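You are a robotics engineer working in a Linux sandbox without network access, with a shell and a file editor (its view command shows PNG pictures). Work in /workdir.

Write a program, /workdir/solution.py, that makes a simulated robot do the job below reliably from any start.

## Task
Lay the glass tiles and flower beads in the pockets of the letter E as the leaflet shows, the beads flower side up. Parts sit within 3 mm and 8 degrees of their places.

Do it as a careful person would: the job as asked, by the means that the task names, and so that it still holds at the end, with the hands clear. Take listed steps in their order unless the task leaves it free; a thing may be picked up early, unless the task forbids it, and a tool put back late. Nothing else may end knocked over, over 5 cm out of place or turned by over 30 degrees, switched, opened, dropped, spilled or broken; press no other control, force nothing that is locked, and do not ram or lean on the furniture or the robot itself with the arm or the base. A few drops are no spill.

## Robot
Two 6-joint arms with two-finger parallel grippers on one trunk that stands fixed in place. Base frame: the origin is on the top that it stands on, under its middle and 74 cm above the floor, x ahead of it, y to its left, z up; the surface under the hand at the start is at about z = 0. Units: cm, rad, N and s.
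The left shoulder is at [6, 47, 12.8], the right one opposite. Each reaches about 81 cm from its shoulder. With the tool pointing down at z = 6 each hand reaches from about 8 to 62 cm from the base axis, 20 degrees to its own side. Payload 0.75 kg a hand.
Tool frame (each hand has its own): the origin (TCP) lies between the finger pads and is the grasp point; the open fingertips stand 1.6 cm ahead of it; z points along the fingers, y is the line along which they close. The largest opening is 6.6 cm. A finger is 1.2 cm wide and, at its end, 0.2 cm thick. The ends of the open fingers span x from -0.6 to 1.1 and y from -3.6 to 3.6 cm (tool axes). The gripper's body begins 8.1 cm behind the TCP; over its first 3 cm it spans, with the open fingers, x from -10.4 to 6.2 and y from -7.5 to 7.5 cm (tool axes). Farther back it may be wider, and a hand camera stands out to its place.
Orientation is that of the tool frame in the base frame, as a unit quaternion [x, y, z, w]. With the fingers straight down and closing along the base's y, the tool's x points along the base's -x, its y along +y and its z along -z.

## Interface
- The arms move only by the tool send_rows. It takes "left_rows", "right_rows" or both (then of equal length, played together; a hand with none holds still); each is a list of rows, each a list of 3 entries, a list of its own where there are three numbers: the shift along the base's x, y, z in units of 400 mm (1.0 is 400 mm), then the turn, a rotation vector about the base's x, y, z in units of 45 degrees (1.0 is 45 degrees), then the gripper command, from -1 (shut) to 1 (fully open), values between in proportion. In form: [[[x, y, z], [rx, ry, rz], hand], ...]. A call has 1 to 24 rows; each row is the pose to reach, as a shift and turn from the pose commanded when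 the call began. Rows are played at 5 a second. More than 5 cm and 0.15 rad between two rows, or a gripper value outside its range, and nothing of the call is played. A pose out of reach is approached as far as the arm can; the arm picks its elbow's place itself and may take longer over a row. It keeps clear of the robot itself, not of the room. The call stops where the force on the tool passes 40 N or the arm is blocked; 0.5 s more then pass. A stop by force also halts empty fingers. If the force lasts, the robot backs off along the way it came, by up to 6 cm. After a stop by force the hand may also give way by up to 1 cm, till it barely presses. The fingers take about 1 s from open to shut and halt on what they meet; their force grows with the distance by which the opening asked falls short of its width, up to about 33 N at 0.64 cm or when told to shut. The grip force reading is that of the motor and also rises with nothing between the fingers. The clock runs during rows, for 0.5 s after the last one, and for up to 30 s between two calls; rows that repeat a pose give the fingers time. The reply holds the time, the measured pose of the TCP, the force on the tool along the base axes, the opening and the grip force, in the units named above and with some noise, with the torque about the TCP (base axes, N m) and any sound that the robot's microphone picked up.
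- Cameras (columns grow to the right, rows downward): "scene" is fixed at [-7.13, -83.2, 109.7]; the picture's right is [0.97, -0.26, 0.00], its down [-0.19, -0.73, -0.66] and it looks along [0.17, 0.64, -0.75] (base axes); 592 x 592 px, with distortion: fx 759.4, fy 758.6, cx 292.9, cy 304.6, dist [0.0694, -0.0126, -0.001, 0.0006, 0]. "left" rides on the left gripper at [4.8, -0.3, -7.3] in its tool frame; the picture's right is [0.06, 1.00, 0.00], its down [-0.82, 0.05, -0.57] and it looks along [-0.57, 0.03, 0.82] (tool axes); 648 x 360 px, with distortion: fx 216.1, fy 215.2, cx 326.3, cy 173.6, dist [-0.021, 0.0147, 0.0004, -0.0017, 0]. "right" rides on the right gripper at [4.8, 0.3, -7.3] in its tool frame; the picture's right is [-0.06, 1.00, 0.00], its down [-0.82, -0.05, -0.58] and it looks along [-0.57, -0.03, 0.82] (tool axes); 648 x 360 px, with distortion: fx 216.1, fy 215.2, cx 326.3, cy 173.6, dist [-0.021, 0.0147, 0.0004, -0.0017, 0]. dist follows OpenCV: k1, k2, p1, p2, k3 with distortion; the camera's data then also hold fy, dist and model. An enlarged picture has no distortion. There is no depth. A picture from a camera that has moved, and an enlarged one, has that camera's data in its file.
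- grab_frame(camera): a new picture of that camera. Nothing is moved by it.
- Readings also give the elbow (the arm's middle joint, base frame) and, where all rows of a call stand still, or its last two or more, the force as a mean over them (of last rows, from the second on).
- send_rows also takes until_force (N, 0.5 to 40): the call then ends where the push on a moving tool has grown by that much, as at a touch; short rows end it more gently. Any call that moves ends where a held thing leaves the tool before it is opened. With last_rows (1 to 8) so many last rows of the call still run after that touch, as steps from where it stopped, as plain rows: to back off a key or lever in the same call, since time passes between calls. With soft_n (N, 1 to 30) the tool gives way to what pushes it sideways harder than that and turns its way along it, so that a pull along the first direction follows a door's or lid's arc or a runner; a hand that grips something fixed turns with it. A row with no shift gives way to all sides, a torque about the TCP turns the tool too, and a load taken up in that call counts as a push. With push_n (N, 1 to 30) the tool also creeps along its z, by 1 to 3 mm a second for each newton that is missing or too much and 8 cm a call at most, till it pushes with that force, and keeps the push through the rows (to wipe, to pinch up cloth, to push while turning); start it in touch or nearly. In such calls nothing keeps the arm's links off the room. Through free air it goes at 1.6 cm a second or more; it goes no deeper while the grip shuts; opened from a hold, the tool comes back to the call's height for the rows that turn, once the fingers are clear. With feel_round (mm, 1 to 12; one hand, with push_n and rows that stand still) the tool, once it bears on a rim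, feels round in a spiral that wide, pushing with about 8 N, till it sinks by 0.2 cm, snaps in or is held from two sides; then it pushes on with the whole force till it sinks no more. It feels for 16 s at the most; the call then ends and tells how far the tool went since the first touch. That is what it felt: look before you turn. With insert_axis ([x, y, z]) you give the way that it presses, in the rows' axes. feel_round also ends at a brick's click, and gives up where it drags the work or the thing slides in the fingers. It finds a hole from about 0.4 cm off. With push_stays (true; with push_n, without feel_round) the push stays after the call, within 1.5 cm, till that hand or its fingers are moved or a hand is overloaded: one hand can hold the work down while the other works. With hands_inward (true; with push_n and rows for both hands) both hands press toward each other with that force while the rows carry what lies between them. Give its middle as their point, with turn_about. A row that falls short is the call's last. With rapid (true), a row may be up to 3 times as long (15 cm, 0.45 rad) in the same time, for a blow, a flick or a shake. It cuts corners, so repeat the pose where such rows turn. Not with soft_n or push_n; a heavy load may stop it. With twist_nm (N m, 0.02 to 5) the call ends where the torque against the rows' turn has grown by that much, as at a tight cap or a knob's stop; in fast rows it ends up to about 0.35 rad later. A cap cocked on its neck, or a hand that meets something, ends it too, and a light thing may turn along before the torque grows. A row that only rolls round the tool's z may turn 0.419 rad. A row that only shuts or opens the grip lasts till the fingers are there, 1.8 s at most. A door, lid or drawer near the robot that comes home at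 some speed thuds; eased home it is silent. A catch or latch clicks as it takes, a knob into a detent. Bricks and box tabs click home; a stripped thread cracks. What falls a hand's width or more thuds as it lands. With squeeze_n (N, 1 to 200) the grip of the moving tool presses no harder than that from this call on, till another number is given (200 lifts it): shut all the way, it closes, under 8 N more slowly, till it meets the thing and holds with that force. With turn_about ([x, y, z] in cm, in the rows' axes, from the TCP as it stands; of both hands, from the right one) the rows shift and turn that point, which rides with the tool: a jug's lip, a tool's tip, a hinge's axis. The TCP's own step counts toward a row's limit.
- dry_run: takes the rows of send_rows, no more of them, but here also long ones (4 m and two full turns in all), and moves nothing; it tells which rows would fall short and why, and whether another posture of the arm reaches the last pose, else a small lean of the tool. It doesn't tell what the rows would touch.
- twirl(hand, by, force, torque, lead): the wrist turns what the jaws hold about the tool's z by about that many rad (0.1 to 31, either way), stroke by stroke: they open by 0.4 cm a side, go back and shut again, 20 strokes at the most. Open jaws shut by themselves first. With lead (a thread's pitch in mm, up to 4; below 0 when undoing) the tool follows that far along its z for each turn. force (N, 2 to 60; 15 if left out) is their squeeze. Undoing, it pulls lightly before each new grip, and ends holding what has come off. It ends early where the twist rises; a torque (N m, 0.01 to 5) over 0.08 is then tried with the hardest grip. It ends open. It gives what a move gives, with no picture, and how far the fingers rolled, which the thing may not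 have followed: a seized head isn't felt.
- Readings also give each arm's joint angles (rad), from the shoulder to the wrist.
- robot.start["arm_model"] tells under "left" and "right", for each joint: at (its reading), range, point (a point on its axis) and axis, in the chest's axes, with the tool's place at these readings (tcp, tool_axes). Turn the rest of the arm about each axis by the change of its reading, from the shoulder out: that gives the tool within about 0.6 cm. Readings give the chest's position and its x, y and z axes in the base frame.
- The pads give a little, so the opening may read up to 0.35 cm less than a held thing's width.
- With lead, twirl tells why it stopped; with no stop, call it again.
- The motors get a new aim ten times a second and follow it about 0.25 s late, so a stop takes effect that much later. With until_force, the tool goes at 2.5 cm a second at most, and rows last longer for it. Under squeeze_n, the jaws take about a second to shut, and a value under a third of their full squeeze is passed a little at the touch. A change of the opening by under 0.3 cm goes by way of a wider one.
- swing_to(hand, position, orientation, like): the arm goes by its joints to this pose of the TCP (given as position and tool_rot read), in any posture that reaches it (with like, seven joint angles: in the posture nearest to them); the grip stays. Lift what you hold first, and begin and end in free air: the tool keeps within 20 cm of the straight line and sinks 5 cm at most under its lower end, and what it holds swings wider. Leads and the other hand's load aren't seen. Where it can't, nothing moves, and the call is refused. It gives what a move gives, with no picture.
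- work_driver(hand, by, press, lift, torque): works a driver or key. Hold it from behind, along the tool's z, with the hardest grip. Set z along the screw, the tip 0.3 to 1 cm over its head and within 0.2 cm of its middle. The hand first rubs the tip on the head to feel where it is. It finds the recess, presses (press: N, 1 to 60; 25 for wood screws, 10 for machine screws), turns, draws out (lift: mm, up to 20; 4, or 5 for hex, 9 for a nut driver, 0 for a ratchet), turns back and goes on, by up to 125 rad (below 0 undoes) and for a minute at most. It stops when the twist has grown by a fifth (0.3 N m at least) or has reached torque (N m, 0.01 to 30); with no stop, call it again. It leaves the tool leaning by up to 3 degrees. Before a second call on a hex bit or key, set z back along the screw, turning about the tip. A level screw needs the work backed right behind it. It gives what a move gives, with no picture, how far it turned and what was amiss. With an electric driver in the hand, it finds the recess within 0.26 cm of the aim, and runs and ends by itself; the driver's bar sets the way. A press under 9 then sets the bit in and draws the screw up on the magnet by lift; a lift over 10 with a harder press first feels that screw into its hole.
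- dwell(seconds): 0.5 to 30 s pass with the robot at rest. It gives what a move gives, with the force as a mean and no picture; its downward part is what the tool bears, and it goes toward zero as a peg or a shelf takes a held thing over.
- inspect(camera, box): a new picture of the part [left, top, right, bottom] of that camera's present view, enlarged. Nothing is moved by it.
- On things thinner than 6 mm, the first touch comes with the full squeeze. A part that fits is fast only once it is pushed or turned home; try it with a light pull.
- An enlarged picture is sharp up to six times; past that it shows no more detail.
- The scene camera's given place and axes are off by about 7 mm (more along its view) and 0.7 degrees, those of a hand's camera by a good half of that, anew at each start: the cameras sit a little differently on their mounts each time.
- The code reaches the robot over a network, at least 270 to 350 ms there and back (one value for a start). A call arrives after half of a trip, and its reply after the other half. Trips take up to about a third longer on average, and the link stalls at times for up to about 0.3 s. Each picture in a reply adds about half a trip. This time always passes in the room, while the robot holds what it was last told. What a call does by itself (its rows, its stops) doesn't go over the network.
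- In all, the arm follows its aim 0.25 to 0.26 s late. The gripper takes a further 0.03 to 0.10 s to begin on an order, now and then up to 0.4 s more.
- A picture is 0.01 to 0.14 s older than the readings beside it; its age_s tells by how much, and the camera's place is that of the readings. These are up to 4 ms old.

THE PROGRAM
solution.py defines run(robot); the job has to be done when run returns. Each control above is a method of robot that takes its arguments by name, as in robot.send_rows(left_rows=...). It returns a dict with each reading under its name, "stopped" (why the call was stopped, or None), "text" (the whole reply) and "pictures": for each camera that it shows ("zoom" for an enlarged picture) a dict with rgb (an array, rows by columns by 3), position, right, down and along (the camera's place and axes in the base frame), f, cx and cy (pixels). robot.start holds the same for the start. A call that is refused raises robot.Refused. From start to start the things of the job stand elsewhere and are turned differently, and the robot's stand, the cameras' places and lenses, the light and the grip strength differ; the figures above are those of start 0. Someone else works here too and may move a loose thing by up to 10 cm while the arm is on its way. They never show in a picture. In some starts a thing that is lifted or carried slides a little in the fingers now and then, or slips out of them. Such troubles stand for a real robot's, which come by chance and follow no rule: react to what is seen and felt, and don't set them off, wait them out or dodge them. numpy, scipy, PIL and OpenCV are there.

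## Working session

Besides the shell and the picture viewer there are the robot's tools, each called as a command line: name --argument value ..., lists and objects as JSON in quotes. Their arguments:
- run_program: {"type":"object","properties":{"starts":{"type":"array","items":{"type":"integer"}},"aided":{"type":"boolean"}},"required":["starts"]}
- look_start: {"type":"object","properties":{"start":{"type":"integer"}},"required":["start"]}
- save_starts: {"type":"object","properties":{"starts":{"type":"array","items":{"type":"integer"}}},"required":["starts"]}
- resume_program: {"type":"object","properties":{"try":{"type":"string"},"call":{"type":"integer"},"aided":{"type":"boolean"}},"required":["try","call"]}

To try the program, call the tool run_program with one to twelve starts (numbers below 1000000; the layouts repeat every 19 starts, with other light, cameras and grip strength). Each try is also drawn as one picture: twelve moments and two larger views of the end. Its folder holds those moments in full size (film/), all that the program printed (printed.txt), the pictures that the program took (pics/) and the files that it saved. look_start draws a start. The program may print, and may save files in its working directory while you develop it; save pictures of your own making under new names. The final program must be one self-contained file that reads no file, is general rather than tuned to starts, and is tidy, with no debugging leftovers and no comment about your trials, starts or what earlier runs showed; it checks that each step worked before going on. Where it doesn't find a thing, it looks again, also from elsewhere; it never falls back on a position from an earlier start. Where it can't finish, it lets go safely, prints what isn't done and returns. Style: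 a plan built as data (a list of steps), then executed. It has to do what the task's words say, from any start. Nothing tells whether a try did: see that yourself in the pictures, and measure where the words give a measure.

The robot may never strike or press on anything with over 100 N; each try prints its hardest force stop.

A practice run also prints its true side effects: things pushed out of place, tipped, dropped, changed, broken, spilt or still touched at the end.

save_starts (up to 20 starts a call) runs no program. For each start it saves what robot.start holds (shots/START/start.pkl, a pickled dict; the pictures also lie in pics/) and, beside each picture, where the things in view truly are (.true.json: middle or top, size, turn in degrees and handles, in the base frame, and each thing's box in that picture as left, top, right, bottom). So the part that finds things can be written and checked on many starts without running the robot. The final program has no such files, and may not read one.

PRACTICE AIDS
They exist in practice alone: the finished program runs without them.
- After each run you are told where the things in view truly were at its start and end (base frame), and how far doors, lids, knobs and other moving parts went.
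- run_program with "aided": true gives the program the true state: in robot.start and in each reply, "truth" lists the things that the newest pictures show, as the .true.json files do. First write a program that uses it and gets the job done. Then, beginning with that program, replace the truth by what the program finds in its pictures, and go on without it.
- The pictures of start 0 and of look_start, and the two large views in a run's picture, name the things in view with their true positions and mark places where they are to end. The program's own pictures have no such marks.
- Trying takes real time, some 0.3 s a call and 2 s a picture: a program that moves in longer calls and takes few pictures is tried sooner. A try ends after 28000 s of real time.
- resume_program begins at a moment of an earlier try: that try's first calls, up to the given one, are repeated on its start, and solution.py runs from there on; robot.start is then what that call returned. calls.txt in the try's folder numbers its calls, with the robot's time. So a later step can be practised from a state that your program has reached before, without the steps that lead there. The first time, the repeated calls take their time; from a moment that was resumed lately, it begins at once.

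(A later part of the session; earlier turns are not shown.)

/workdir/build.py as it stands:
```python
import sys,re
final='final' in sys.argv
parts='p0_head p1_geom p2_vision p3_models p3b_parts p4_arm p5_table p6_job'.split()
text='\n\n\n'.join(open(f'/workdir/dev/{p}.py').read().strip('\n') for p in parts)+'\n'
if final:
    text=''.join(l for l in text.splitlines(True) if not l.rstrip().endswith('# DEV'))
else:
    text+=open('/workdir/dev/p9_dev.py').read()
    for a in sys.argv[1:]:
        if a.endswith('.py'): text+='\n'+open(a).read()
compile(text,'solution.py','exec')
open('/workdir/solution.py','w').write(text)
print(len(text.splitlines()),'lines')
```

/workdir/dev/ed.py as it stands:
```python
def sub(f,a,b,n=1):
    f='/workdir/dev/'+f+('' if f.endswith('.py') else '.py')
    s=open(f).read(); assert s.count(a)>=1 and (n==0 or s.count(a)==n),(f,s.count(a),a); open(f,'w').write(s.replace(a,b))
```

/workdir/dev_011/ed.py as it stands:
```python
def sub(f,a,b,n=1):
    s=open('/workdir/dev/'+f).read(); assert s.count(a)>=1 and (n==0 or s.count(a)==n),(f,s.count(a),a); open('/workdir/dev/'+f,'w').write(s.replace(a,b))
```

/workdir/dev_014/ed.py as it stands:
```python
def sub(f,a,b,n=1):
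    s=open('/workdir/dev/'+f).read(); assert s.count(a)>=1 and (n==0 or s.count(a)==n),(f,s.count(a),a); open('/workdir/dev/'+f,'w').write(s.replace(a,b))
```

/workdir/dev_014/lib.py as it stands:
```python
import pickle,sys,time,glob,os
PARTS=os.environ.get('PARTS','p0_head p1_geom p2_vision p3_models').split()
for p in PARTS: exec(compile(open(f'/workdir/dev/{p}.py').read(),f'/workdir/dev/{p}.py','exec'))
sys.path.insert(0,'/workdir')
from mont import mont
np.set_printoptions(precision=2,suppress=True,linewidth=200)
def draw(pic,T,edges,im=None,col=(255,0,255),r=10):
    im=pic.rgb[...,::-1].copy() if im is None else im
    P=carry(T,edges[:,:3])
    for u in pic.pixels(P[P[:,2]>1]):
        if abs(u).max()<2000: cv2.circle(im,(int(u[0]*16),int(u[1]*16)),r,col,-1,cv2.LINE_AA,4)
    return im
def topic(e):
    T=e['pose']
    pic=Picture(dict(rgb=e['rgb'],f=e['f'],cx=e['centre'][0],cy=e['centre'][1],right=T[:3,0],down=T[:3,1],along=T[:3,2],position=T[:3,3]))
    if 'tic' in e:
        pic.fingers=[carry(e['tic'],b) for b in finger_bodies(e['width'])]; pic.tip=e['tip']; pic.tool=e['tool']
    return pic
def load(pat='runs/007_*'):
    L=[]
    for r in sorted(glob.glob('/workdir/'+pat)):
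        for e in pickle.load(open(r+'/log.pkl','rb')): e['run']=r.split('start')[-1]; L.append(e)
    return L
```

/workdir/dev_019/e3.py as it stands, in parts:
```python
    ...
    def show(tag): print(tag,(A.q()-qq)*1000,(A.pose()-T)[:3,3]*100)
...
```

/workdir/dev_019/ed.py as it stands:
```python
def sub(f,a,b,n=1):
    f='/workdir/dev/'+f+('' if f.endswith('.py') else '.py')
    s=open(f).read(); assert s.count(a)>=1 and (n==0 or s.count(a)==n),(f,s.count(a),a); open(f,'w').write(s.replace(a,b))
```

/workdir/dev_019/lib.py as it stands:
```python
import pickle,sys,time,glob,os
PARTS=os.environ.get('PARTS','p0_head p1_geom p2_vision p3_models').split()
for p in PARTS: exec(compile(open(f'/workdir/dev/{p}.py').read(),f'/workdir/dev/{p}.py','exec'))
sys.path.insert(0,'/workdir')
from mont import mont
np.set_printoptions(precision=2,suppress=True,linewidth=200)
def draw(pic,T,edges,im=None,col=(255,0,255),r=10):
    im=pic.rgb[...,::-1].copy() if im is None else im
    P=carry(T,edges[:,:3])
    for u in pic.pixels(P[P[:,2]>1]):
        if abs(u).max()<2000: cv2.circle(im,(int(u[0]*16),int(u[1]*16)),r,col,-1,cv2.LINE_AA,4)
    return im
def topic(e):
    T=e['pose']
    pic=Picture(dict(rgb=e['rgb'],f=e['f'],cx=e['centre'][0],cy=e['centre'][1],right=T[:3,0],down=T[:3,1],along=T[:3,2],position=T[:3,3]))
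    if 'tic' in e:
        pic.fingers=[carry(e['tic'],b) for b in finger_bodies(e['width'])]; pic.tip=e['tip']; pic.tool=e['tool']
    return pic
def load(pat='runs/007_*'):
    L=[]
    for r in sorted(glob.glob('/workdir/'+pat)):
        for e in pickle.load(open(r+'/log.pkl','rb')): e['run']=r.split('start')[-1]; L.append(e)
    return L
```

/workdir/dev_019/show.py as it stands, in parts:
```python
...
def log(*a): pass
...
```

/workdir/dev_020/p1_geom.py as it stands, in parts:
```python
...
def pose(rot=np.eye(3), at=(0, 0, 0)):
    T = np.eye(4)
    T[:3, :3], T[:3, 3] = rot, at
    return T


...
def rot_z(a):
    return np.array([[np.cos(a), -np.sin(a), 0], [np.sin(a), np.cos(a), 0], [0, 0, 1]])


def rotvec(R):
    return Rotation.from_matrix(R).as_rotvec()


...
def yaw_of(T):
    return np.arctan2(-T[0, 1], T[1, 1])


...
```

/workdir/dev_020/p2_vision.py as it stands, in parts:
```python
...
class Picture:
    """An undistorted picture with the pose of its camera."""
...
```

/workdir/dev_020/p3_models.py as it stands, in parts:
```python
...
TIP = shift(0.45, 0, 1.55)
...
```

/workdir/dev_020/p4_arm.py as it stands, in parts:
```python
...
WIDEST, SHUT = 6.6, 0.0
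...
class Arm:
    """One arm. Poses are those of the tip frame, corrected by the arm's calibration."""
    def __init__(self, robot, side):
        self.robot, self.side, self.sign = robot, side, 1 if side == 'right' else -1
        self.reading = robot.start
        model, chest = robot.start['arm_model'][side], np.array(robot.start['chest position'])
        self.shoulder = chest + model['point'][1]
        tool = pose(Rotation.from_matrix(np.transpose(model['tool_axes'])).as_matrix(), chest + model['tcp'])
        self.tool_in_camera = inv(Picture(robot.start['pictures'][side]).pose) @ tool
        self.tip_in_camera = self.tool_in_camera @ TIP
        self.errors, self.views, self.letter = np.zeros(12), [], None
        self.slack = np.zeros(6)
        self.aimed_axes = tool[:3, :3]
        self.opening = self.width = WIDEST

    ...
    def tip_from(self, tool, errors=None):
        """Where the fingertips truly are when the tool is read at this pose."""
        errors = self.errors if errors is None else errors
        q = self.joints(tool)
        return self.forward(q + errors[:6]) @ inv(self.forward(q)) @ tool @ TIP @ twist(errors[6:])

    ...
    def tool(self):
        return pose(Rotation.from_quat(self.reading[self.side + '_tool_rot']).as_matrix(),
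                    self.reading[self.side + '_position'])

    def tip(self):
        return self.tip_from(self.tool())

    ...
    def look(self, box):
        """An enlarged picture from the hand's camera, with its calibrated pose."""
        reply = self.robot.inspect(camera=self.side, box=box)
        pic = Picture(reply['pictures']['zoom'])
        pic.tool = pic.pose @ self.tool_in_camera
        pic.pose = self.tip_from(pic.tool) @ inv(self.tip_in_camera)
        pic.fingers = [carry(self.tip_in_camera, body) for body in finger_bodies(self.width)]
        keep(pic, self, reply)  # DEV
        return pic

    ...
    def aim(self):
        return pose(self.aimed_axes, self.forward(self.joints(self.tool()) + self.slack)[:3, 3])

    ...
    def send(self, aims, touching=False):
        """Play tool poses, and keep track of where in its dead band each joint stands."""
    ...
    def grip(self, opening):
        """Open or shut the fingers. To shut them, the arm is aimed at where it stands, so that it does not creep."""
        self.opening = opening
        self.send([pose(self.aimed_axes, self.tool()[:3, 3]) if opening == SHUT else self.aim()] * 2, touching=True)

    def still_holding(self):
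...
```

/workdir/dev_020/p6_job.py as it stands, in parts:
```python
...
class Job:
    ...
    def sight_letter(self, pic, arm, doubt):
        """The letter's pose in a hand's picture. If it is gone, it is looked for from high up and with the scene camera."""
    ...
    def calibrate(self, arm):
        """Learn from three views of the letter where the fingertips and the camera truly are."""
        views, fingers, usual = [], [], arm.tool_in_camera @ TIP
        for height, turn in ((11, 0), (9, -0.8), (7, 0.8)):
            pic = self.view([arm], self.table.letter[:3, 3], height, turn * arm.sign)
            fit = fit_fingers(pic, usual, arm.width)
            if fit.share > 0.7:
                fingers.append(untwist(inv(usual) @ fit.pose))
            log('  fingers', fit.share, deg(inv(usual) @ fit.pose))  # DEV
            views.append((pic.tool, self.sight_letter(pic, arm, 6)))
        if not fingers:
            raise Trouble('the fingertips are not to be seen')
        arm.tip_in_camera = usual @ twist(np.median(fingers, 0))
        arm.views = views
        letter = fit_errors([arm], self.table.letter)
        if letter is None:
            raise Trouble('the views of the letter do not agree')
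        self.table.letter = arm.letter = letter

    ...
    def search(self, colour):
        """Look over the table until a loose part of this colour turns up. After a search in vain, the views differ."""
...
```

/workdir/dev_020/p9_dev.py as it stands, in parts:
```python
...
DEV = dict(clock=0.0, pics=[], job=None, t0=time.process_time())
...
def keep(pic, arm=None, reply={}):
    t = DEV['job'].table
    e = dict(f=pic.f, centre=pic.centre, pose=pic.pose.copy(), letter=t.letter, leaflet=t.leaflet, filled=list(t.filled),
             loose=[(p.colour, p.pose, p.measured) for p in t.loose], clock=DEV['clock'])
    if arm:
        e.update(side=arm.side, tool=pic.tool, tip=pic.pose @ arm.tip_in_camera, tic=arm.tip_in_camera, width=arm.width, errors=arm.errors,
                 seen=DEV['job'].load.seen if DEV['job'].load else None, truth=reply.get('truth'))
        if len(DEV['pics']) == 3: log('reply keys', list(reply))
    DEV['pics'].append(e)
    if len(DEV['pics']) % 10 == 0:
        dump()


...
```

```bash
cd /workdir && grep -h "reply keys" runs/020_start20/log.txt; ls runs/020_start20/pics | head -12; cat runs/020_start20/pics/$(ls runs/020_start20/pics | grep json | sed -n 8p); cat start0/pics/000_left.json; python3 - <<'EOF'
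import pickle
s=pickle.load(open('/workdir/shots/20/start.pkl','rb')); print(s.keys()); print({k:v for k,v in s['pictures']['left'].items() if k!='rgb'}); print(s['text'][:1500])
EOF
```

```text
  16.1 p2 reply keys ['stopped', 'text', '1.52 times; it has an f, cx and cy of its own', 'pictures']
000_left.json
000_left.png
000_right.json
000_right.png
000_scene.json
000_scene.png
001_zoom.json
001_zoom.png
005_zoom.json
005_zoom.png
009_zoom.json
009_zoom.png
{"position": [32.85, 2.67, 14.95], "right": [0.9592, -0.2793, -0.0452], "down": [-0.1469, -0.6282, 0.7641], "along": [-0.2417, -0.7262, -0.6436], "f": 329.1, "cx": 325.7, "cy": 267.7, "age_s": 0.111}{"position": [23.55, 5.33, 34.4], "right": [-0.0501, 0.9987, 0.0125], "down": [0.8201, 0.0341, 0.5712], "along": [0.5699, 0.0389, -0.8208], "f": 216.1, "cx": 326.3, "cy": 173.6, "fy": 215.2, "dist": [-0.021, 0.0147, 0.0004, -0.0017, 0], "model": "radial", "age_s": 0.048}dict_keys(['stopped', 'text', 'clock', 'left_position', 'left_tool_rot', 'left_ft_force', 'left_ft_torque', 'left_grip_width', 'left_grasp_force', 'left_joint angles', 'left_elbow', 'right_position', 'right_tool_rot', 'right_ft_force', 'right_ft_torque', 'right_grip_width', 'right_grasp_force', 'right_joint angles', 'right_elbow', 'chest position', 'chest axes', 'pictures', 'arm_model'])
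{'position': array([29.41,  8.66, 28.68]), 'right': array([-0.0561,  0.9984,  0.0125]), 'down': array([0.8233, 0.0391, 0.5663]), 'along': array([ 0.5649,  0.0421, -0.8241]), 'f': 216.1, 'cx': 326.3, 'cy': 173.6, 'fy': 215.2, 'dist': array([-0.021 ,  0.0147,  0.0004, -0.0017,  0.    ]), 'model': 'radial', 'age_s': 0.122}
clock: 0.0
left_position: [34.1, 9.0, 21.43]
left_tool_rot: [0.003, 1.0, 0.007, -0.005]
left_ft_force: [0.5, 1.1, 0.7]
left_ft_torque: [-0.05, 0.01, -0.02]
left_grip_width: 6.59
left_grasp_force: 0.0
left_joint angles: [0.934, 0.428, 0.0, 1.018, 0.0, 1.716, 0.929]
left_elbow: [16.6, 32.61, 37.59]
right_position: [30.56, -17.7, 23.61]
right_tool_rot: [-0.002, 1.0, -0.005, -0.004]
right_ft_force: [-0.4, -0.5, 0.2]
right_ft_torque: [0.03, -0.05, -0.02]
right_grip_width: 6.59
right_grasp_force: 0.0
right_joint angles: [0.873, 0.087, 0.0, 1.436, 0.0, 1.632, 0.869]
right_elbow: [11.48, -40.51, 42.19]
chest position: [0.01, -0.0, 12.79]
chest axes: [[1.0, -0.0002, 0.0], [0.0002, 1.0, 0.0], [0.0, 0.0, 1.0]]
```

```bash
cd /workdir && cat > dev/t_off.py <<'EOF'
exec(open('/workdir/dev/show.py').read().split("if __name__")[0])
import re
np.set_printoptions(precision=1)
vec=lambda s:np.array(list(map(float,s.split())))
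for d in sorted(glob.glob('runs/020_*')+glob.glob('runs/019_*')):
    L=pickle.load(open(d+'/log.pkl','rb')); lines=[l for l in open(d+'/log.txt') if 'MISS' in l or ' step ' in l or 'bias' in l or '====' in l]; O={'left':[],'right':[]}; biased=False
    for a,b in zip(lines,lines[1:]):
        if '====' in a: biased=False
        if 'bias' in a: biased=True
        m=re.search(r' p(\d+)\s+MISS \[(.*?)\]',a); n=re.search(r'step \[(.*?)\]\s*$',b)
        if m and n and not biased:
            k=int(m[1]); e,f=L[k],L[k+1]
            if e.get('seen') is None or f.get('side')!=e['side']: continue
            R=rot_z(yaw_of(e['pose']@e['seen'])); miss=vec(m[2])[:3]/10
            read=e['tip'][:3,3]-R@miss+[0,0,0.75]-vec(n[1])/10
            O[e['side']].append(f['tip'][:3,:3].T@(f['tip'][:3,3]-read)*10)
    print(d[5:],*[(s,len(o),np.median(o,0),np.std(o,0)) for s,o in O.items() if o])
EOF
python3 dev/t_off.py
```

```text
019_start11 ('left', 28, array([ 0.2, -0.1,  0.1]), array([1.2, 0.8, 8. ])) ('right', 43, array([-1.3, -0.1,  0.3]), array([0.9, 0.6, 5.9]))
019_start27 ('left', 32, array([0.1, 0.6, 0.1]), array([0.7, 0.8, 6.6])) ('right', 20, array([-0.6, -0.6,  0.2]), array([1.2, 0.9, 5.9]))
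019_start32 ('left', 34, array([ 0.2,  0.1, -0.1]), array([1.6, 0.9, 7.3])) ('right', 15, array([-1.2,  0.2, -0.1]), array([0.8, 0.4, 5.6]))
019_start33 ('left', 11, array([ 0.1,  0. , -0.3]), array([1.1, 0.5, 8. ])) ('right', 33, array([-0.2, -1.2, -0.3]), array([0.6, 0.5, 6.4]))
019_start35 ('left', 25, array([ 0.4,  0.1, -0. ]), array([0.7, 1.2, 6.6])) ('right', 30, array([-0.7,  0.2,  0.1]), array([0.6, 1.1, 5.7]))
019_start40 ('left', 33, array([-0.1, -0. , -0.1]), array([1.1, 0.3, 5.4])) ('right', 28, array([-0.4, -0.5,  0.2]), array([1.5, 1.1, 7.1]))
020_start19 ('left', 31, array([-0.5,  0.3, -0.4]), array([1.8, 1. , 6.8])) ('right', 23, array([ 0.1, -0.2, -0.1]), array([1. , 0.5, 7.3]))
020_start20 ('left', 18, array([ 0.1,  0. , -0.2]), array([1.8, 0.9, 8. ])) ('right', 72, array([0.5, 1.6, 0.4]), array([0.2, 0.4, 4.5]))
020_start22 ('left', 44, array([-0.2, -0.3, -0. ]), array([1. , 0.6, 7.2])) ('right', 17, array([ 0.8,  0.1, -0.1]), array([1.5, 0.6, 5.1]))
020_start24 ('left', 19, array([0.6, 0.6, 0. ]), array([0.4, 1.3, 6.8])) ('right', 22, array([0. , 0.2, 0. ]), array([1.8, 0.6, 7.6]))
020_start25 ('left', 16, array([-0.4, -0. , -0.2]), array([1.7, 0.3, 7. ])) ('right', 43, array([-0.2, -1.1, -0.3]), array([1. , 0.5, 6. ]))
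020_start26 ('left', 33, array([ 0.3,  0.2, -0.2]), array([1.4, 1. , 7.3])) ('right', 9, array([-0.7, -0.9, -0. ]), array([1.8, 1.6, 6.7]))
```

```bash
cd /workdir && cat > dev/probe_mount.py <<'EOF'
_look = Arm.look
def look(self, box):
    pic = _look(self, box)
    cam = pic.tool @ inv(self.tool_in_camera)
    a = inv(self.tool()) @ cam
    r = self.robot.dwell(seconds=0.5)
    b = inv(pose(Rotation.from_quat(r[self.side + '_tool_rot']).as_matrix(), r[self.side + '_position'])) @ cam
    log('MOUNT', self.side, a[:3, 3] * 10, b[:3, 3] * 10, 'start', inv(self.tool_in_camera)[:3, 3] * 10, rotvec((a @ self.tool_in_camera)[:3, :3]) * 1000)
    return pic
Arm.look = look
_plan = make_plan
def make_plan(job):
    return _plan(job)[:7]
EOF
python3 build.py dev/probe_mount.py
```

```text
1846 lines
```

run_program --starts '[20,6]' --aided true

```text
start 20: the program ran to its end; ended at 173 s after 126 calls; force stops 0; side effects: none; picture: runs/022_start20/film.png
truly, at the start (base frame, cm): pocketed ee letter middle [30.4, -3.8, 1.3], turned -86.0 degrees; glass tile middle [30.0, 19.0, 1.0], turned -179.0 degrees; glass tile middle [43.5, 15.8, 0.6], turned -171.0 degrees; glass tile middle [42.7, 21.0, 0.6], turned 161.0 degrees; flower bead middle [5.6, 17.0, 0.6], turned 39.0 degrees; glass tile middle [8.0, 6.5, 0.6], turned 102.0 degrees; glass tile middle [49.6, 25.5, 0.6], turned 119.0 degrees; flower bead middle [18.5, 29.9, 0.6], turned -85.0 degrees; glass tile middle [43.4, 6.6, 0.6], turned 129.0 degrees; glass tile middle [46.3, -28.0, 0.6], turned 85.0 degrees; flower bead middle [12.2, -21.6, 0.6], turned 153.0 degrees; glass tile middle [13.2, 3.6, 0.6], turned 52.0 degrees; glass tile middle [45.5, -20.5, 0.6], turned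 158.0 degrees; glass tile middle [25.7, 8.5, 1.0], turned 2.0 degrees; glass tile middle [14.6, -7.1, 0.6], turned 78.0 degrees; glass tile middle [20.4, -19.4, 1.0], turned -169.0 degrees
truly, at the end (base frame, cm): pocketed ee letter middle [30.4, -3.8, 1.3], turned -87.0 degrees; glass tile middle [30.0, 19.0, 1.0], turned -179.0 degrees; glass tile middle [43.5, 15.8, 0.6], turned -171.0 degrees; glass tile middle [39.1, 1.2, 2.7], turned 94.0 degrees; flower bead middle [5.6, 17.0, 0.6], turned 39.0 degrees; glass tile middle [8.0, 6.5, 0.6], turned 102.0 degrees; glass tile middle [49.6, 25.5, 0.6], turned 119.0 degrees; flower bead middle [18.5, 29.9, 0.6], turned -85.0 degrees; glass tile middle [43.4, 6.6, 0.6], turned 129.0 degrees; glass tile middle [46.3, -28.0, 0.6], turned 85.0 degrees; flower bead middle [12.2, -21.6, 0.6], turned 153.0 degrees; glass tile middle [13.2, 3.6, 0.6], turned 52.0 degrees; glass tile middle [45.5, -20.5, 0.6], turned 158.0 degrees; glass tile middle [25.7, 8.5, 1.0], turned 2.0 degrees; glass tile middle [14.6, -7.1, 0.6], turned 78.0 degrees; glass tile middle [39.4, -4.9, 2.7], turned -176.0 degrees
Not done: the green tile of row 4, column 3 does not sit in its pocket.
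Not done: the green tile of row 7, column 1 does not sit in its pocket.
Not done: the green tile of row 7, column 3 does not sit in its pocket.
Not done: the yellow tile of row 1, column 2 does not sit in its pocket.
Not done: the yellow tile of row 3, column 1 does not sit in its pocket.
Not done: the yellow tile of row 5, column 1 does not sit in its pocket.
Not done: the yellow tile of row 7, column 2 does not sit in its pocket.
Not done: the blue bead of row 4, column 1 does not sit in its pocket.
Not done: the blue bead of row 4, column 4 does not sit in its pocket.
Not done: the red bead of row 1, column 4 does not sit in its pocket.
Not done: the red bead of row 7, column 4 does not sit in its pocket.
Not done: the white tile of row 2, column 1 does not sit in its pocket.
Not done: the white tile of row 4, column 2 does not sit in its pocket.
Not done: the white tile of row 6, column 1 does not sit in its pocket.

start 6: the program ran to its end; ended at 200 s after 147 calls; force stops 0; side effects: none; picture: runs/022_start6/film.png
truly, at the start (base frame, cm): pocketed ee letter middle [24.6, -10.4, 1.3], turned -90.0 degrees; glass tile middle [9.3, -4.6, 0.6], turned 37.0 degrees; glass tile middle [33.0, 8.4, 1.0], turned 145.0 degrees; glass tile middle [22.0, 26.1, 0.6], turned -146.0 degrees; flower bead middle [36.8, 14.5, 1.0], turned -112.0 degrees; glass tile middle [40.4, 4.1, 0.6], turned 106.0 degrees; glass tile middle [29.0, 25.0, 0.6], turned -87.0 degrees; flower bead middle [14.6, 1.8, 0.6], turned -57.0 degrees; glass tile middle [13.5, 17.2, 0.6], turned 94.0 degrees; glass tile middle [15.2, -36.0, 0.6], turned -39.0 degrees; flower bead middle [40.6, -38.0, 0.6], turned 172.0 degrees; glass tile middle [6.6, -10.4,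 0.6], turned -43.0 degrees; glass tile middle [48.1, -32.8, 0.6], turned 49.0 degrees; glass tile middle [22.6, -44.9, 0.6], turned 34.0 degrees; glass tile middle [5.2, -17.5, 0.6], turned -120.0 degrees; glass tile middle [27.4, -28.8, 1.0], turned 153.0 degrees
truly, at the end (base frame, cm): pocketed ee letter middle [24.6, -10.4, 1.3], turned -90.0 degrees; glass tile middle [9.3, -4.6, 0.6], turned 37.0 degrees; glass tile middle [33.0, 8.4, 1.0], turned 145.0 degrees; glass tile middle [22.0, 26.1, 0.6], turned -146.0 degrees; flower bead middle [36.8, 14.5, 1.0], turned -112.0 degrees; glass tile middle [40.4, 4.1, 0.6], turned 106.0 degrees; glass tile middle [29.0, 25.0, 0.6], turned -87.0 degrees; flower bead middle [14.6, 1.8, 0.6], turned -57.0 degrees; glass tile middle [13.5, 17.2, 0.6], turned 94.0 degrees; glass tile middle [15.2, -36.0, 0.6], turned -39.0 degrees; flower bead middle [40.6, -38.0, 0.6], turned 172.0 degrees; glass tile middle [6.6, -10.4, 0.6], turned -43.0 degrees; glass tile middle [48.1, -32.8, 0.6], turned 49.0 degrees; glass tile middle [33.6, -11.8, 2.7], turned 90.0 degrees; glass tile middle [5.2, -17.5, 0.6], turned -120.0 degrees; glass tile middle [33.5, -5.9, 2.7], turned -180.0 degrees
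Not done: the green tile of row 4, column 3 does not sit in its pocket.
Not done: the green tile of row 7, column 1 does not sit in its pocket.
Not done: the green tile of row 7, column 3 does not sit in its pocket.
Not done: the yellow tile of row 1, column 2 does not sit in its pocket.
Not done: the yellow tile of row 3, column 1 does not sit in its pocket.
Not done: the yellow tile of row 5, column 1 does not sit in its pocket.
Not done: the yellow tile of row 7, column 2 does not sit in its pocket.
Not done: the blue bead of row 4, column 1 does not sit in its pocket.
Not done: the blue bead of row 4, column 4 does not sit in its pocket.
Not done: the red bead of row 1, column 4 does not sit in its pocket.
Not done: the red bead of row 7, column 4 does not sit in its pocket.
Not done: the white tile of row 2, column 1 does not sit in its pocket.
Not done: the white tile of row 4, column 2 does not sit in its pocket.
Not done: the white tile of row 6, column 1 does not sit in its pocket.
```

```bash
cd /workdir && for r in 022_start20 022_start6; do grep MOUNT runs/$r/log.txt | python3 -c "
import sys,re,numpy as np
np.set_printoptions(precision=2,suppress=True,linewidth=200)
R={'left':[],'right':[]}
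for l in sys.stdin:
    R[l.split()[3]].append(np.concatenate([list(map(float,g.split())) for g in re.findall(r'\[(.*?)\]',l)]))
for s,r in R.items():
    r=np.array(r); print(s,len(r),'\n mean',r.mean(0),'\n std ',r.std(0))
"; done; grep MOUNT runs/022_start20/log.txt | grep right | cut -c1-150 | head -24
```

```text
left 14 
 mean [ 48.06  -2.78 -71.83  48.21  -2.8  -71.98  47.65  -2.55 -72.05  -1.98  -2.54  -0.69] 
 std  [0.35 0.29 0.31 0.27 0.2  0.21 0.   0.   0.   1.94 2.1  1.71]
right 17 
 mean [ 48.33   3.14 -72.96  48.36   3.15 -73.05  48.     1.95 -73.23  -2.92   2.13  -0.26] 
 std  [0.16 0.29 0.33 0.15 0.33 0.29 0.   0.   0.   1.03 0.75 0.77]
left 4 
 mean [ 48.11  -2.98 -71.76  48.2   -3.04 -71.87  47.74  -2.74 -71.61   0.9   -0.27  -0.2 ] 
 std  [0.16 0.09 0.17 0.16 0.18 0.13 0.   0.   0.   0.71 1.39 0.59]
right 34 
 mean [ 46.19   1.99 -70.64  46.18   2.01 -70.75  45.31   2.48 -70.67  -0.56  -1.27  -0.38] 
 std  [0.32 0.19 0.21 0.42 0.16 0.26 0.   0.   0.   0.91 0.93 0.83]
  34.6 p5 MOUNT right [ 48.19   2.64 -72.84] [ 48.42   2.63 -72.74] start [ 48.     1.95 -73.23] [-1.89  2.29 -0.62]
  39.3 p6 MOUNT right [ 48.25   2.48 -73.12] [ 48.39   2.45 -73.32] start [ 48.     1.95 -73.23] [ 0.26  1.77 -0.72]
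  45.0 p7 MOUNT right [ 48.09   3.31 -72.29] [ 48.35   3.21 -72.92] start [ 48.     1.95 -73.23] [-3.16  1.65 -0.69]
  67.2 p9 MOUNT right [ 48.15   2.69 -72.71] [ 48.41   2.87 -72.57] start [ 48.     1.95 -73.23] [-2.64  2.49  0.55]
 125.6 p21 MOUNT right [ 48.57   2.84 -72.93] [ 48.48   2.89 -73.13] start [ 48.     1.95 -73.23] [-1.77  0.61  0.51]
 130.6 p22 MOUNT right [ 48.14   3.14 -73.06] [ 48.17   3.02 -73.22] start [ 48.     1.95 -73.23] [-3.08  3.24  0.27]
 135.2 p23 MOUNT right [ 48.51   3.24 -73.08] [ 48.25   2.97 -73.31] start [ 48.     1.95 -73.23] [-3.14  2.02  0.69]
 139.8 p24 MOUNT right [ 48.43   3.4  -73.59] [ 48.56   3.65 -72.75] start [ 48.     1.95 -73.23] [-3.41  1.31  0.65]
 145.0 p25 MOUNT right [ 48.44   3.29 -72.93] [ 48.26   3.19 -73.56] start [ 48.     1.95 -73.23] [-2.57  2.49 -0.89]
 145.0 p26 MOUNT right [ 48.63   3.3  -72.23] [ 48.36   3.09 -73.36] start [ 48.     1.95 -73.23] [-3.35  3.31 -1.16]
 150.1 p27 MOUNT right [ 48.54   3.6  -72.98] [ 48.76   3.5  -72.94] start [ 48.     1.95 -73.23] [-3.36  3.17  0.65]
 153.1 p28 MOUNT right [ 48.34   3.29 -72.92] [ 48.15   3.18 -73.13] start [ 48.     1.95 -73.23] [-3.97  2.8   0.12]
 156.2 p29 MOUNT right [ 48.34   3.28 -73.02] [ 48.41   3.69 -72.8 ] start [ 48.     1.95 -73.23] [-2.94  1.96  0.59]
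 159.3 p30 MOUNT right [ 48.14   3.23 -73.34] [ 48.23   3.44 -73.24] start [ 48.     1.95 -73.23] [-3.73  2.5  -1.6 ]
 162.4 p31 MOUNT right [ 48.24   3.34 -73.37] [ 48.33   3.44 -73.27] start [ 48.     1.95 -73.23] [-2.77  1.98 -1.41]
 165.5 p32 MOUNT right [ 48.33   3.24 -72.78] [ 48.24   3.13 -73.08] start [ 48.     1.95 -73.23] [-3.67  1.38 -0.82]
 170.9 p33 MOUNT right [ 48.3    3.04 -73.05] [ 48.37   3.26 -72.51] start [ 48.     1.95 -73.23] [-4.46  1.16 -0.5 ]
```

```bash
cd /workdir && python3 - <<'EOF'
exec(open('dev/ed.py').read())
sub('p4_arm','''        self.tool_in_camera = inv(Picture(robot.start['pictures'][side]).pose) @ tool
        self.tip_in_camera = self.tool_in_camera @ TIP
''','''        self.tip_in_camera = self.tip_as_given = inv(Picture(robot.start['pictures'][side]).pose) @ tool @ TIP
''')
sub('p4_arm','''        """An enlarged picture from the hand's camera, with its calibrated pose."""
        reply = self.robot.inspect(camera=self.side, box=box)
        pic = Picture(reply['pictures']['zoom'])
        pic.tool = pic.pose @ self.tool_in_camera
        pic.pose = self.tip_from(pic.tool) @ inv(self.tip_in_camera)
''','''        """An enlarged picture from the hand's camera, placed by the arm's reading and calibration."""
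        pic = Picture(self.robot.inspect(camera=self.side, box=box)['pictures']['zoom'])
        pic.pose = self.tip() @ inv(self.tip_in_camera)
''')
sub('p4_arm','''        keep(pic, self, reply)  # DEV''','''        keep(pic, self)  # DEV''')
sub('p6_job','''views, fingers, usual = [], [], arm.tool_in_camera @ TIP''','''views, fingers, usual = [], [], arm.tip_as_given''')
sub('p6_job','''views.append((pic.tool, self.sight_letter(pic, arm, 6)))''','''views.append((arm.tool(), self.sight_letter(pic, arm, 6)))''')
sub('p9_dev','tool=pic.tool','tool=arm.tool()')
sub('p9_dev','''        if len(DEV['pics']) == 3: log('reply keys', list(reply))
''','')
EOF
grep -n "pic.tool\|tool_in_camera" dev/p[0-9]*.py; sed -n '/p143 /,/p146 /p' runs/020_start19/log.txt | cut -c1-130 | head -5; sed -n '/red bead of row 7, column 4/,/white tile of row 2/p' runs/020_start22/log.txt | grep -v "no route\|dry" | cut -c1-130 | sed -n '1,75p' | grep -v "still\|outlined" | tail -42
```

```text
 537.4 p143   still 1.97 0.90 0.78 [-0.14 -0.03  0.    0.01  0.   -0.11]
 537.4 p143   letter 58 0.98 [ 0.14  0.15  0.19  0.26  0.16 -0.01]
 537.4 p143   MISS [-0.23  0.63  6.65  0.09 -0.07 -0.39] [-4.1, 3.9, -0.5]
 539.3 p143    step [-0.13 -0.53 -0.09]  touch
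 539.3 p144   still 1.97 0.94 0.81 [-0.11 -0.02  0.    0.02 -0.01 -0.08]
 582.8 p165 ===== lay the red bead of row 7, column 4
 582.8 p165 choose (6, 3) red [[0.1]]
 589.4 p165    went right [25.  0. 24.  0.  0.] 20 [ -0.42  -5.09 -16.  ]
 593.2 p165    went left [22.36 -1.48  8.   -0.02  0.  ] 11 [-0.12 -1.97 -4.25]
 593.2 p166   part red red [0.47 0.35 0.61 0.56] [-1.98 -0.84 -1.58 -0.4   0.04 -0.  ] at [ 7.35 26.11 -0.16] 0.95
 596.7 p166    went left [20.92 -1.51  2.86  0.35  0.  ] 5 [-0.85  1.26 -4.5 ]
 596.7 p166 pick left red [ 7.35 26.11 -0.16] [20.92 -1.51  0.46  0.35  0.  ] 0.02 3.70 
 596.7 p167   part red red [0.72 0.67] [ 0.18  0.88 -0.6  -0.01  0.24  0.  ] at [ 7.44 26.13 -0.22] 0.97
 598.8 p167    step [ 0.71 -0.03 -0.76] turn 
 600.0 p167    step [ 0.14 -0.28  0.27]  
 600.0 p168   part red red [0.79 0.69] [-0.17  0.4   0.5   0.35 -0.51 -0.  ] at [ 7.47 26.16 -0.17] 0.96
 600.0 p168   grip miss [-0.43 -0.05 -0.78]
 601.9 p168   shut 1.99 [ 0.24 -0.   -5.24  0.   -0.41 -0.  ]
 603.3 p168    step [-0.55 -0.48  0.79]  
 603.3 p169   held 1.99 0.84 0.78 [0.86 0.19 0.53 0.05 0.35 0.17]
 603.3 p169   grip height [ 1.1   0.19 -4.7   0.05 -0.06  0.17]
 608.9 p169    went left [52.72 -0.69  4.72 -0.85 -0.  ] 17 [ 2.42 -0.59  3.64]
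 608.9 p169 drop (6, 3) [52.72 -0.69  2.52 -0.85 -0.  ] 0.11 3.70
 608.9 p170   letter 90 0.99 [-0.03 -0.44  0.98 -0.24  0.13  0.03]
 608.9 p170   MISS [-0.   -3.34 17.07 -1.6   0.39  0.38] [-3.7, 3.3, 0.6]
 610.9 p170    step [ 0.09  2.02 -2.31]  
 610.9 p171   letter 62 1.00 [ 0.83 -0.86  0.79 -0.25  0.06  0.01]
 610.9 p171   MISS [ 2.67 -0.39  9.6  -1.73  0.42  0.09] [-8.0, 5.4, 1.0]
 612.8 p171    step [-1.52  1.69 -2.02]  
 612.8 p172   letter 65 0.98 [ 0.98 -0.74  0.9  -0.18 -0.01  0.02]
 612.8 p172   MISS [ 2.14  1.24  9.44 -1.53  0.23 -0.01] [3.4, -2.2, 2.3]
 614.7 p172    step [0.07 0.54 0.31]  
 614.7 p173   letter 65 1.00 [ 0.71 -0.59  0.79 -0.15  0.08  0.  ]
 614.7 p173   MISS [ 0.21 -0.32  7.33 -1.86  0.64 -0.03] [5.5, -3.4, -0.6]
 616.6 p173    step [ 0.33 -0.53  0.51]  touch
 616.6 p174   letter 53 0.96 [ 0.9  -0.67  1.04 -0.2   0.14  0.11]
 616.6 p174   MISS [-0.09 -0.78  0.17 -1.75  0.52 -0.08] [5.6, -4.3, 0.5]
 621.2 p174    step [-1.05 -0.45  0.13]  
 621.2 p175   letter 121 0.98 [ 1.13 -7.1   0.8  -0.21  0.14 -1.04]
 621.2 p175 SEATED? red 0.67 0.13 red 0.84 [ 0.57  0.78  0.03 -0.01  0.01  0.  ] 0.97
 621.2 p175   verdicts {(6, 3): True}
 621.2 p175 ===== lay the white tile of row 2, column 1
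 783.6 p216 ===== put right the red bead of row 7, column 4
 783.6 p216 ===== put right the white tile of row 2, column 1
```

```bash
cd /workdir && cat > dev/t_drag.py <<'EOF'
import re,glob,sys,numpy as np
np.set_printoptions(precision=1,suppress=True,linewidth=200)
vec=lambda s:np.array(list(map(float,s.split())))
R=[]
for d in sum([sorted(glob.glob(f'runs/{p}_*')) for p in sys.argv[1:]],[]):
    gh=miss=None; prev=''
    for l in open(d+'/log.txt'):
        g=re.search(r'\[(.*?)\]',l)
        if 'grip height' in l: gh=vec(g[1])
        if 'MISS' in l: miss=vec(g[1])
        if ' drop ' in l: drop=l.split('drop')[1].split()
        if re.search(r'p\d+\s+letter \d',l): let=vec(g[1])
        if 'SEATED?' in l and miss is not None:
            R.append((d[5:],l.split()[1],gh,miss,let,drop)); miss=None
H=np.array([-r[2][2] for r in R]); D=np.array([np.hypot(*r[4][:2]) for r in R])
print(len(R),'grip height',np.quantile(H,[0,.05,.25,.5,.75,.95,1]))
for lo,hi in ((0,4.5),(4.5,5),(5,5.5),(5.5,6),(6,6.5),(6.5,7),(7,20)):
    k=(H>=lo)&(H<hi)
    if k.any(): print(lo,hi,k.sum(),np.quantile(D[k],[.5,.9,1]))
for r,dd in zip(R,D):
    if dd>3: print(*r[:5],r[5][-1])
EOF
python3 dev/t_drag.py 019 020
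```

```text
192 grip height [ 3.9  4.7  5.5  6.2  6.9  8.7 10.2]
0 4.5 4 [1.1 1.6 1.6]
4.5 5 12 [0.8 3.3 7.2]
5 5.5 29 [0.7 1.2 2.4]
5.5 6 40 [0.7 1.8 6.2]
6 6.5 40 [0.5 1.3 2.5]
6.5 7 22 [0.4 1.2 2.7]
7 20 45 [0.6 0.9 2.9]
019_start35 p213 [-0.   0.1 -4.9 -0.2 -0.4  0.3] [-0.5  0.8  0.4 -0.2  1.   0.4] [ 0.4 -3.4  0.1 -0.1 -0.  -0.5] 3.70
020_start19 p134 [-1.2  0.1 -5.5  0.1 -1.1 -0.1] [-0.6 -0.8  0.1 -0.2  0.1 -0.1] [-1.  -6.2  0.  -0.   0.1 -0.7] 3.70
020_start22 p175 [ 1.1  0.2 -4.7  0.1 -0.1  0.2] [-0.1 -0.8  0.2 -1.8  0.5 -0.1] [ 1.1 -7.1  0.8 -0.2  0.1 -1. ] 3.70
020_start24 p164 [ 0.1  0.1 -5.9 -0.2 11.7 -0.4] [-0.1  0.5  0.5  0.4 -0.5  0. ] [-0.4 -3.9 -0.5 -0.1  0.1 -0.9] 3.70
```

```bash
cd /workdir && python3 - <<'EOF'
exec(open('dev/ed.py').read())
sub('p4_arm','''        """Open or shut the fingers. To shut them, the arm is aimed at where it stands, so that it does not creep."""
        self.opening = opening
        self.send([pose(self.aimed_axes, self.tool()[:3, 3]) if opening == SHUT else self.aim()] * 2, touching=True)
''','''        """Open or shut the fingers. The arm is aimed at where it stands, so that it neither creeps nor presses."""
        self.opening = opening
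        self.send([pose(self.aimed_axes, self.tool()[:3, 3])] * 2, touching=True)
''')
EOF
python3 build.py
```

```text
1828 lines
```

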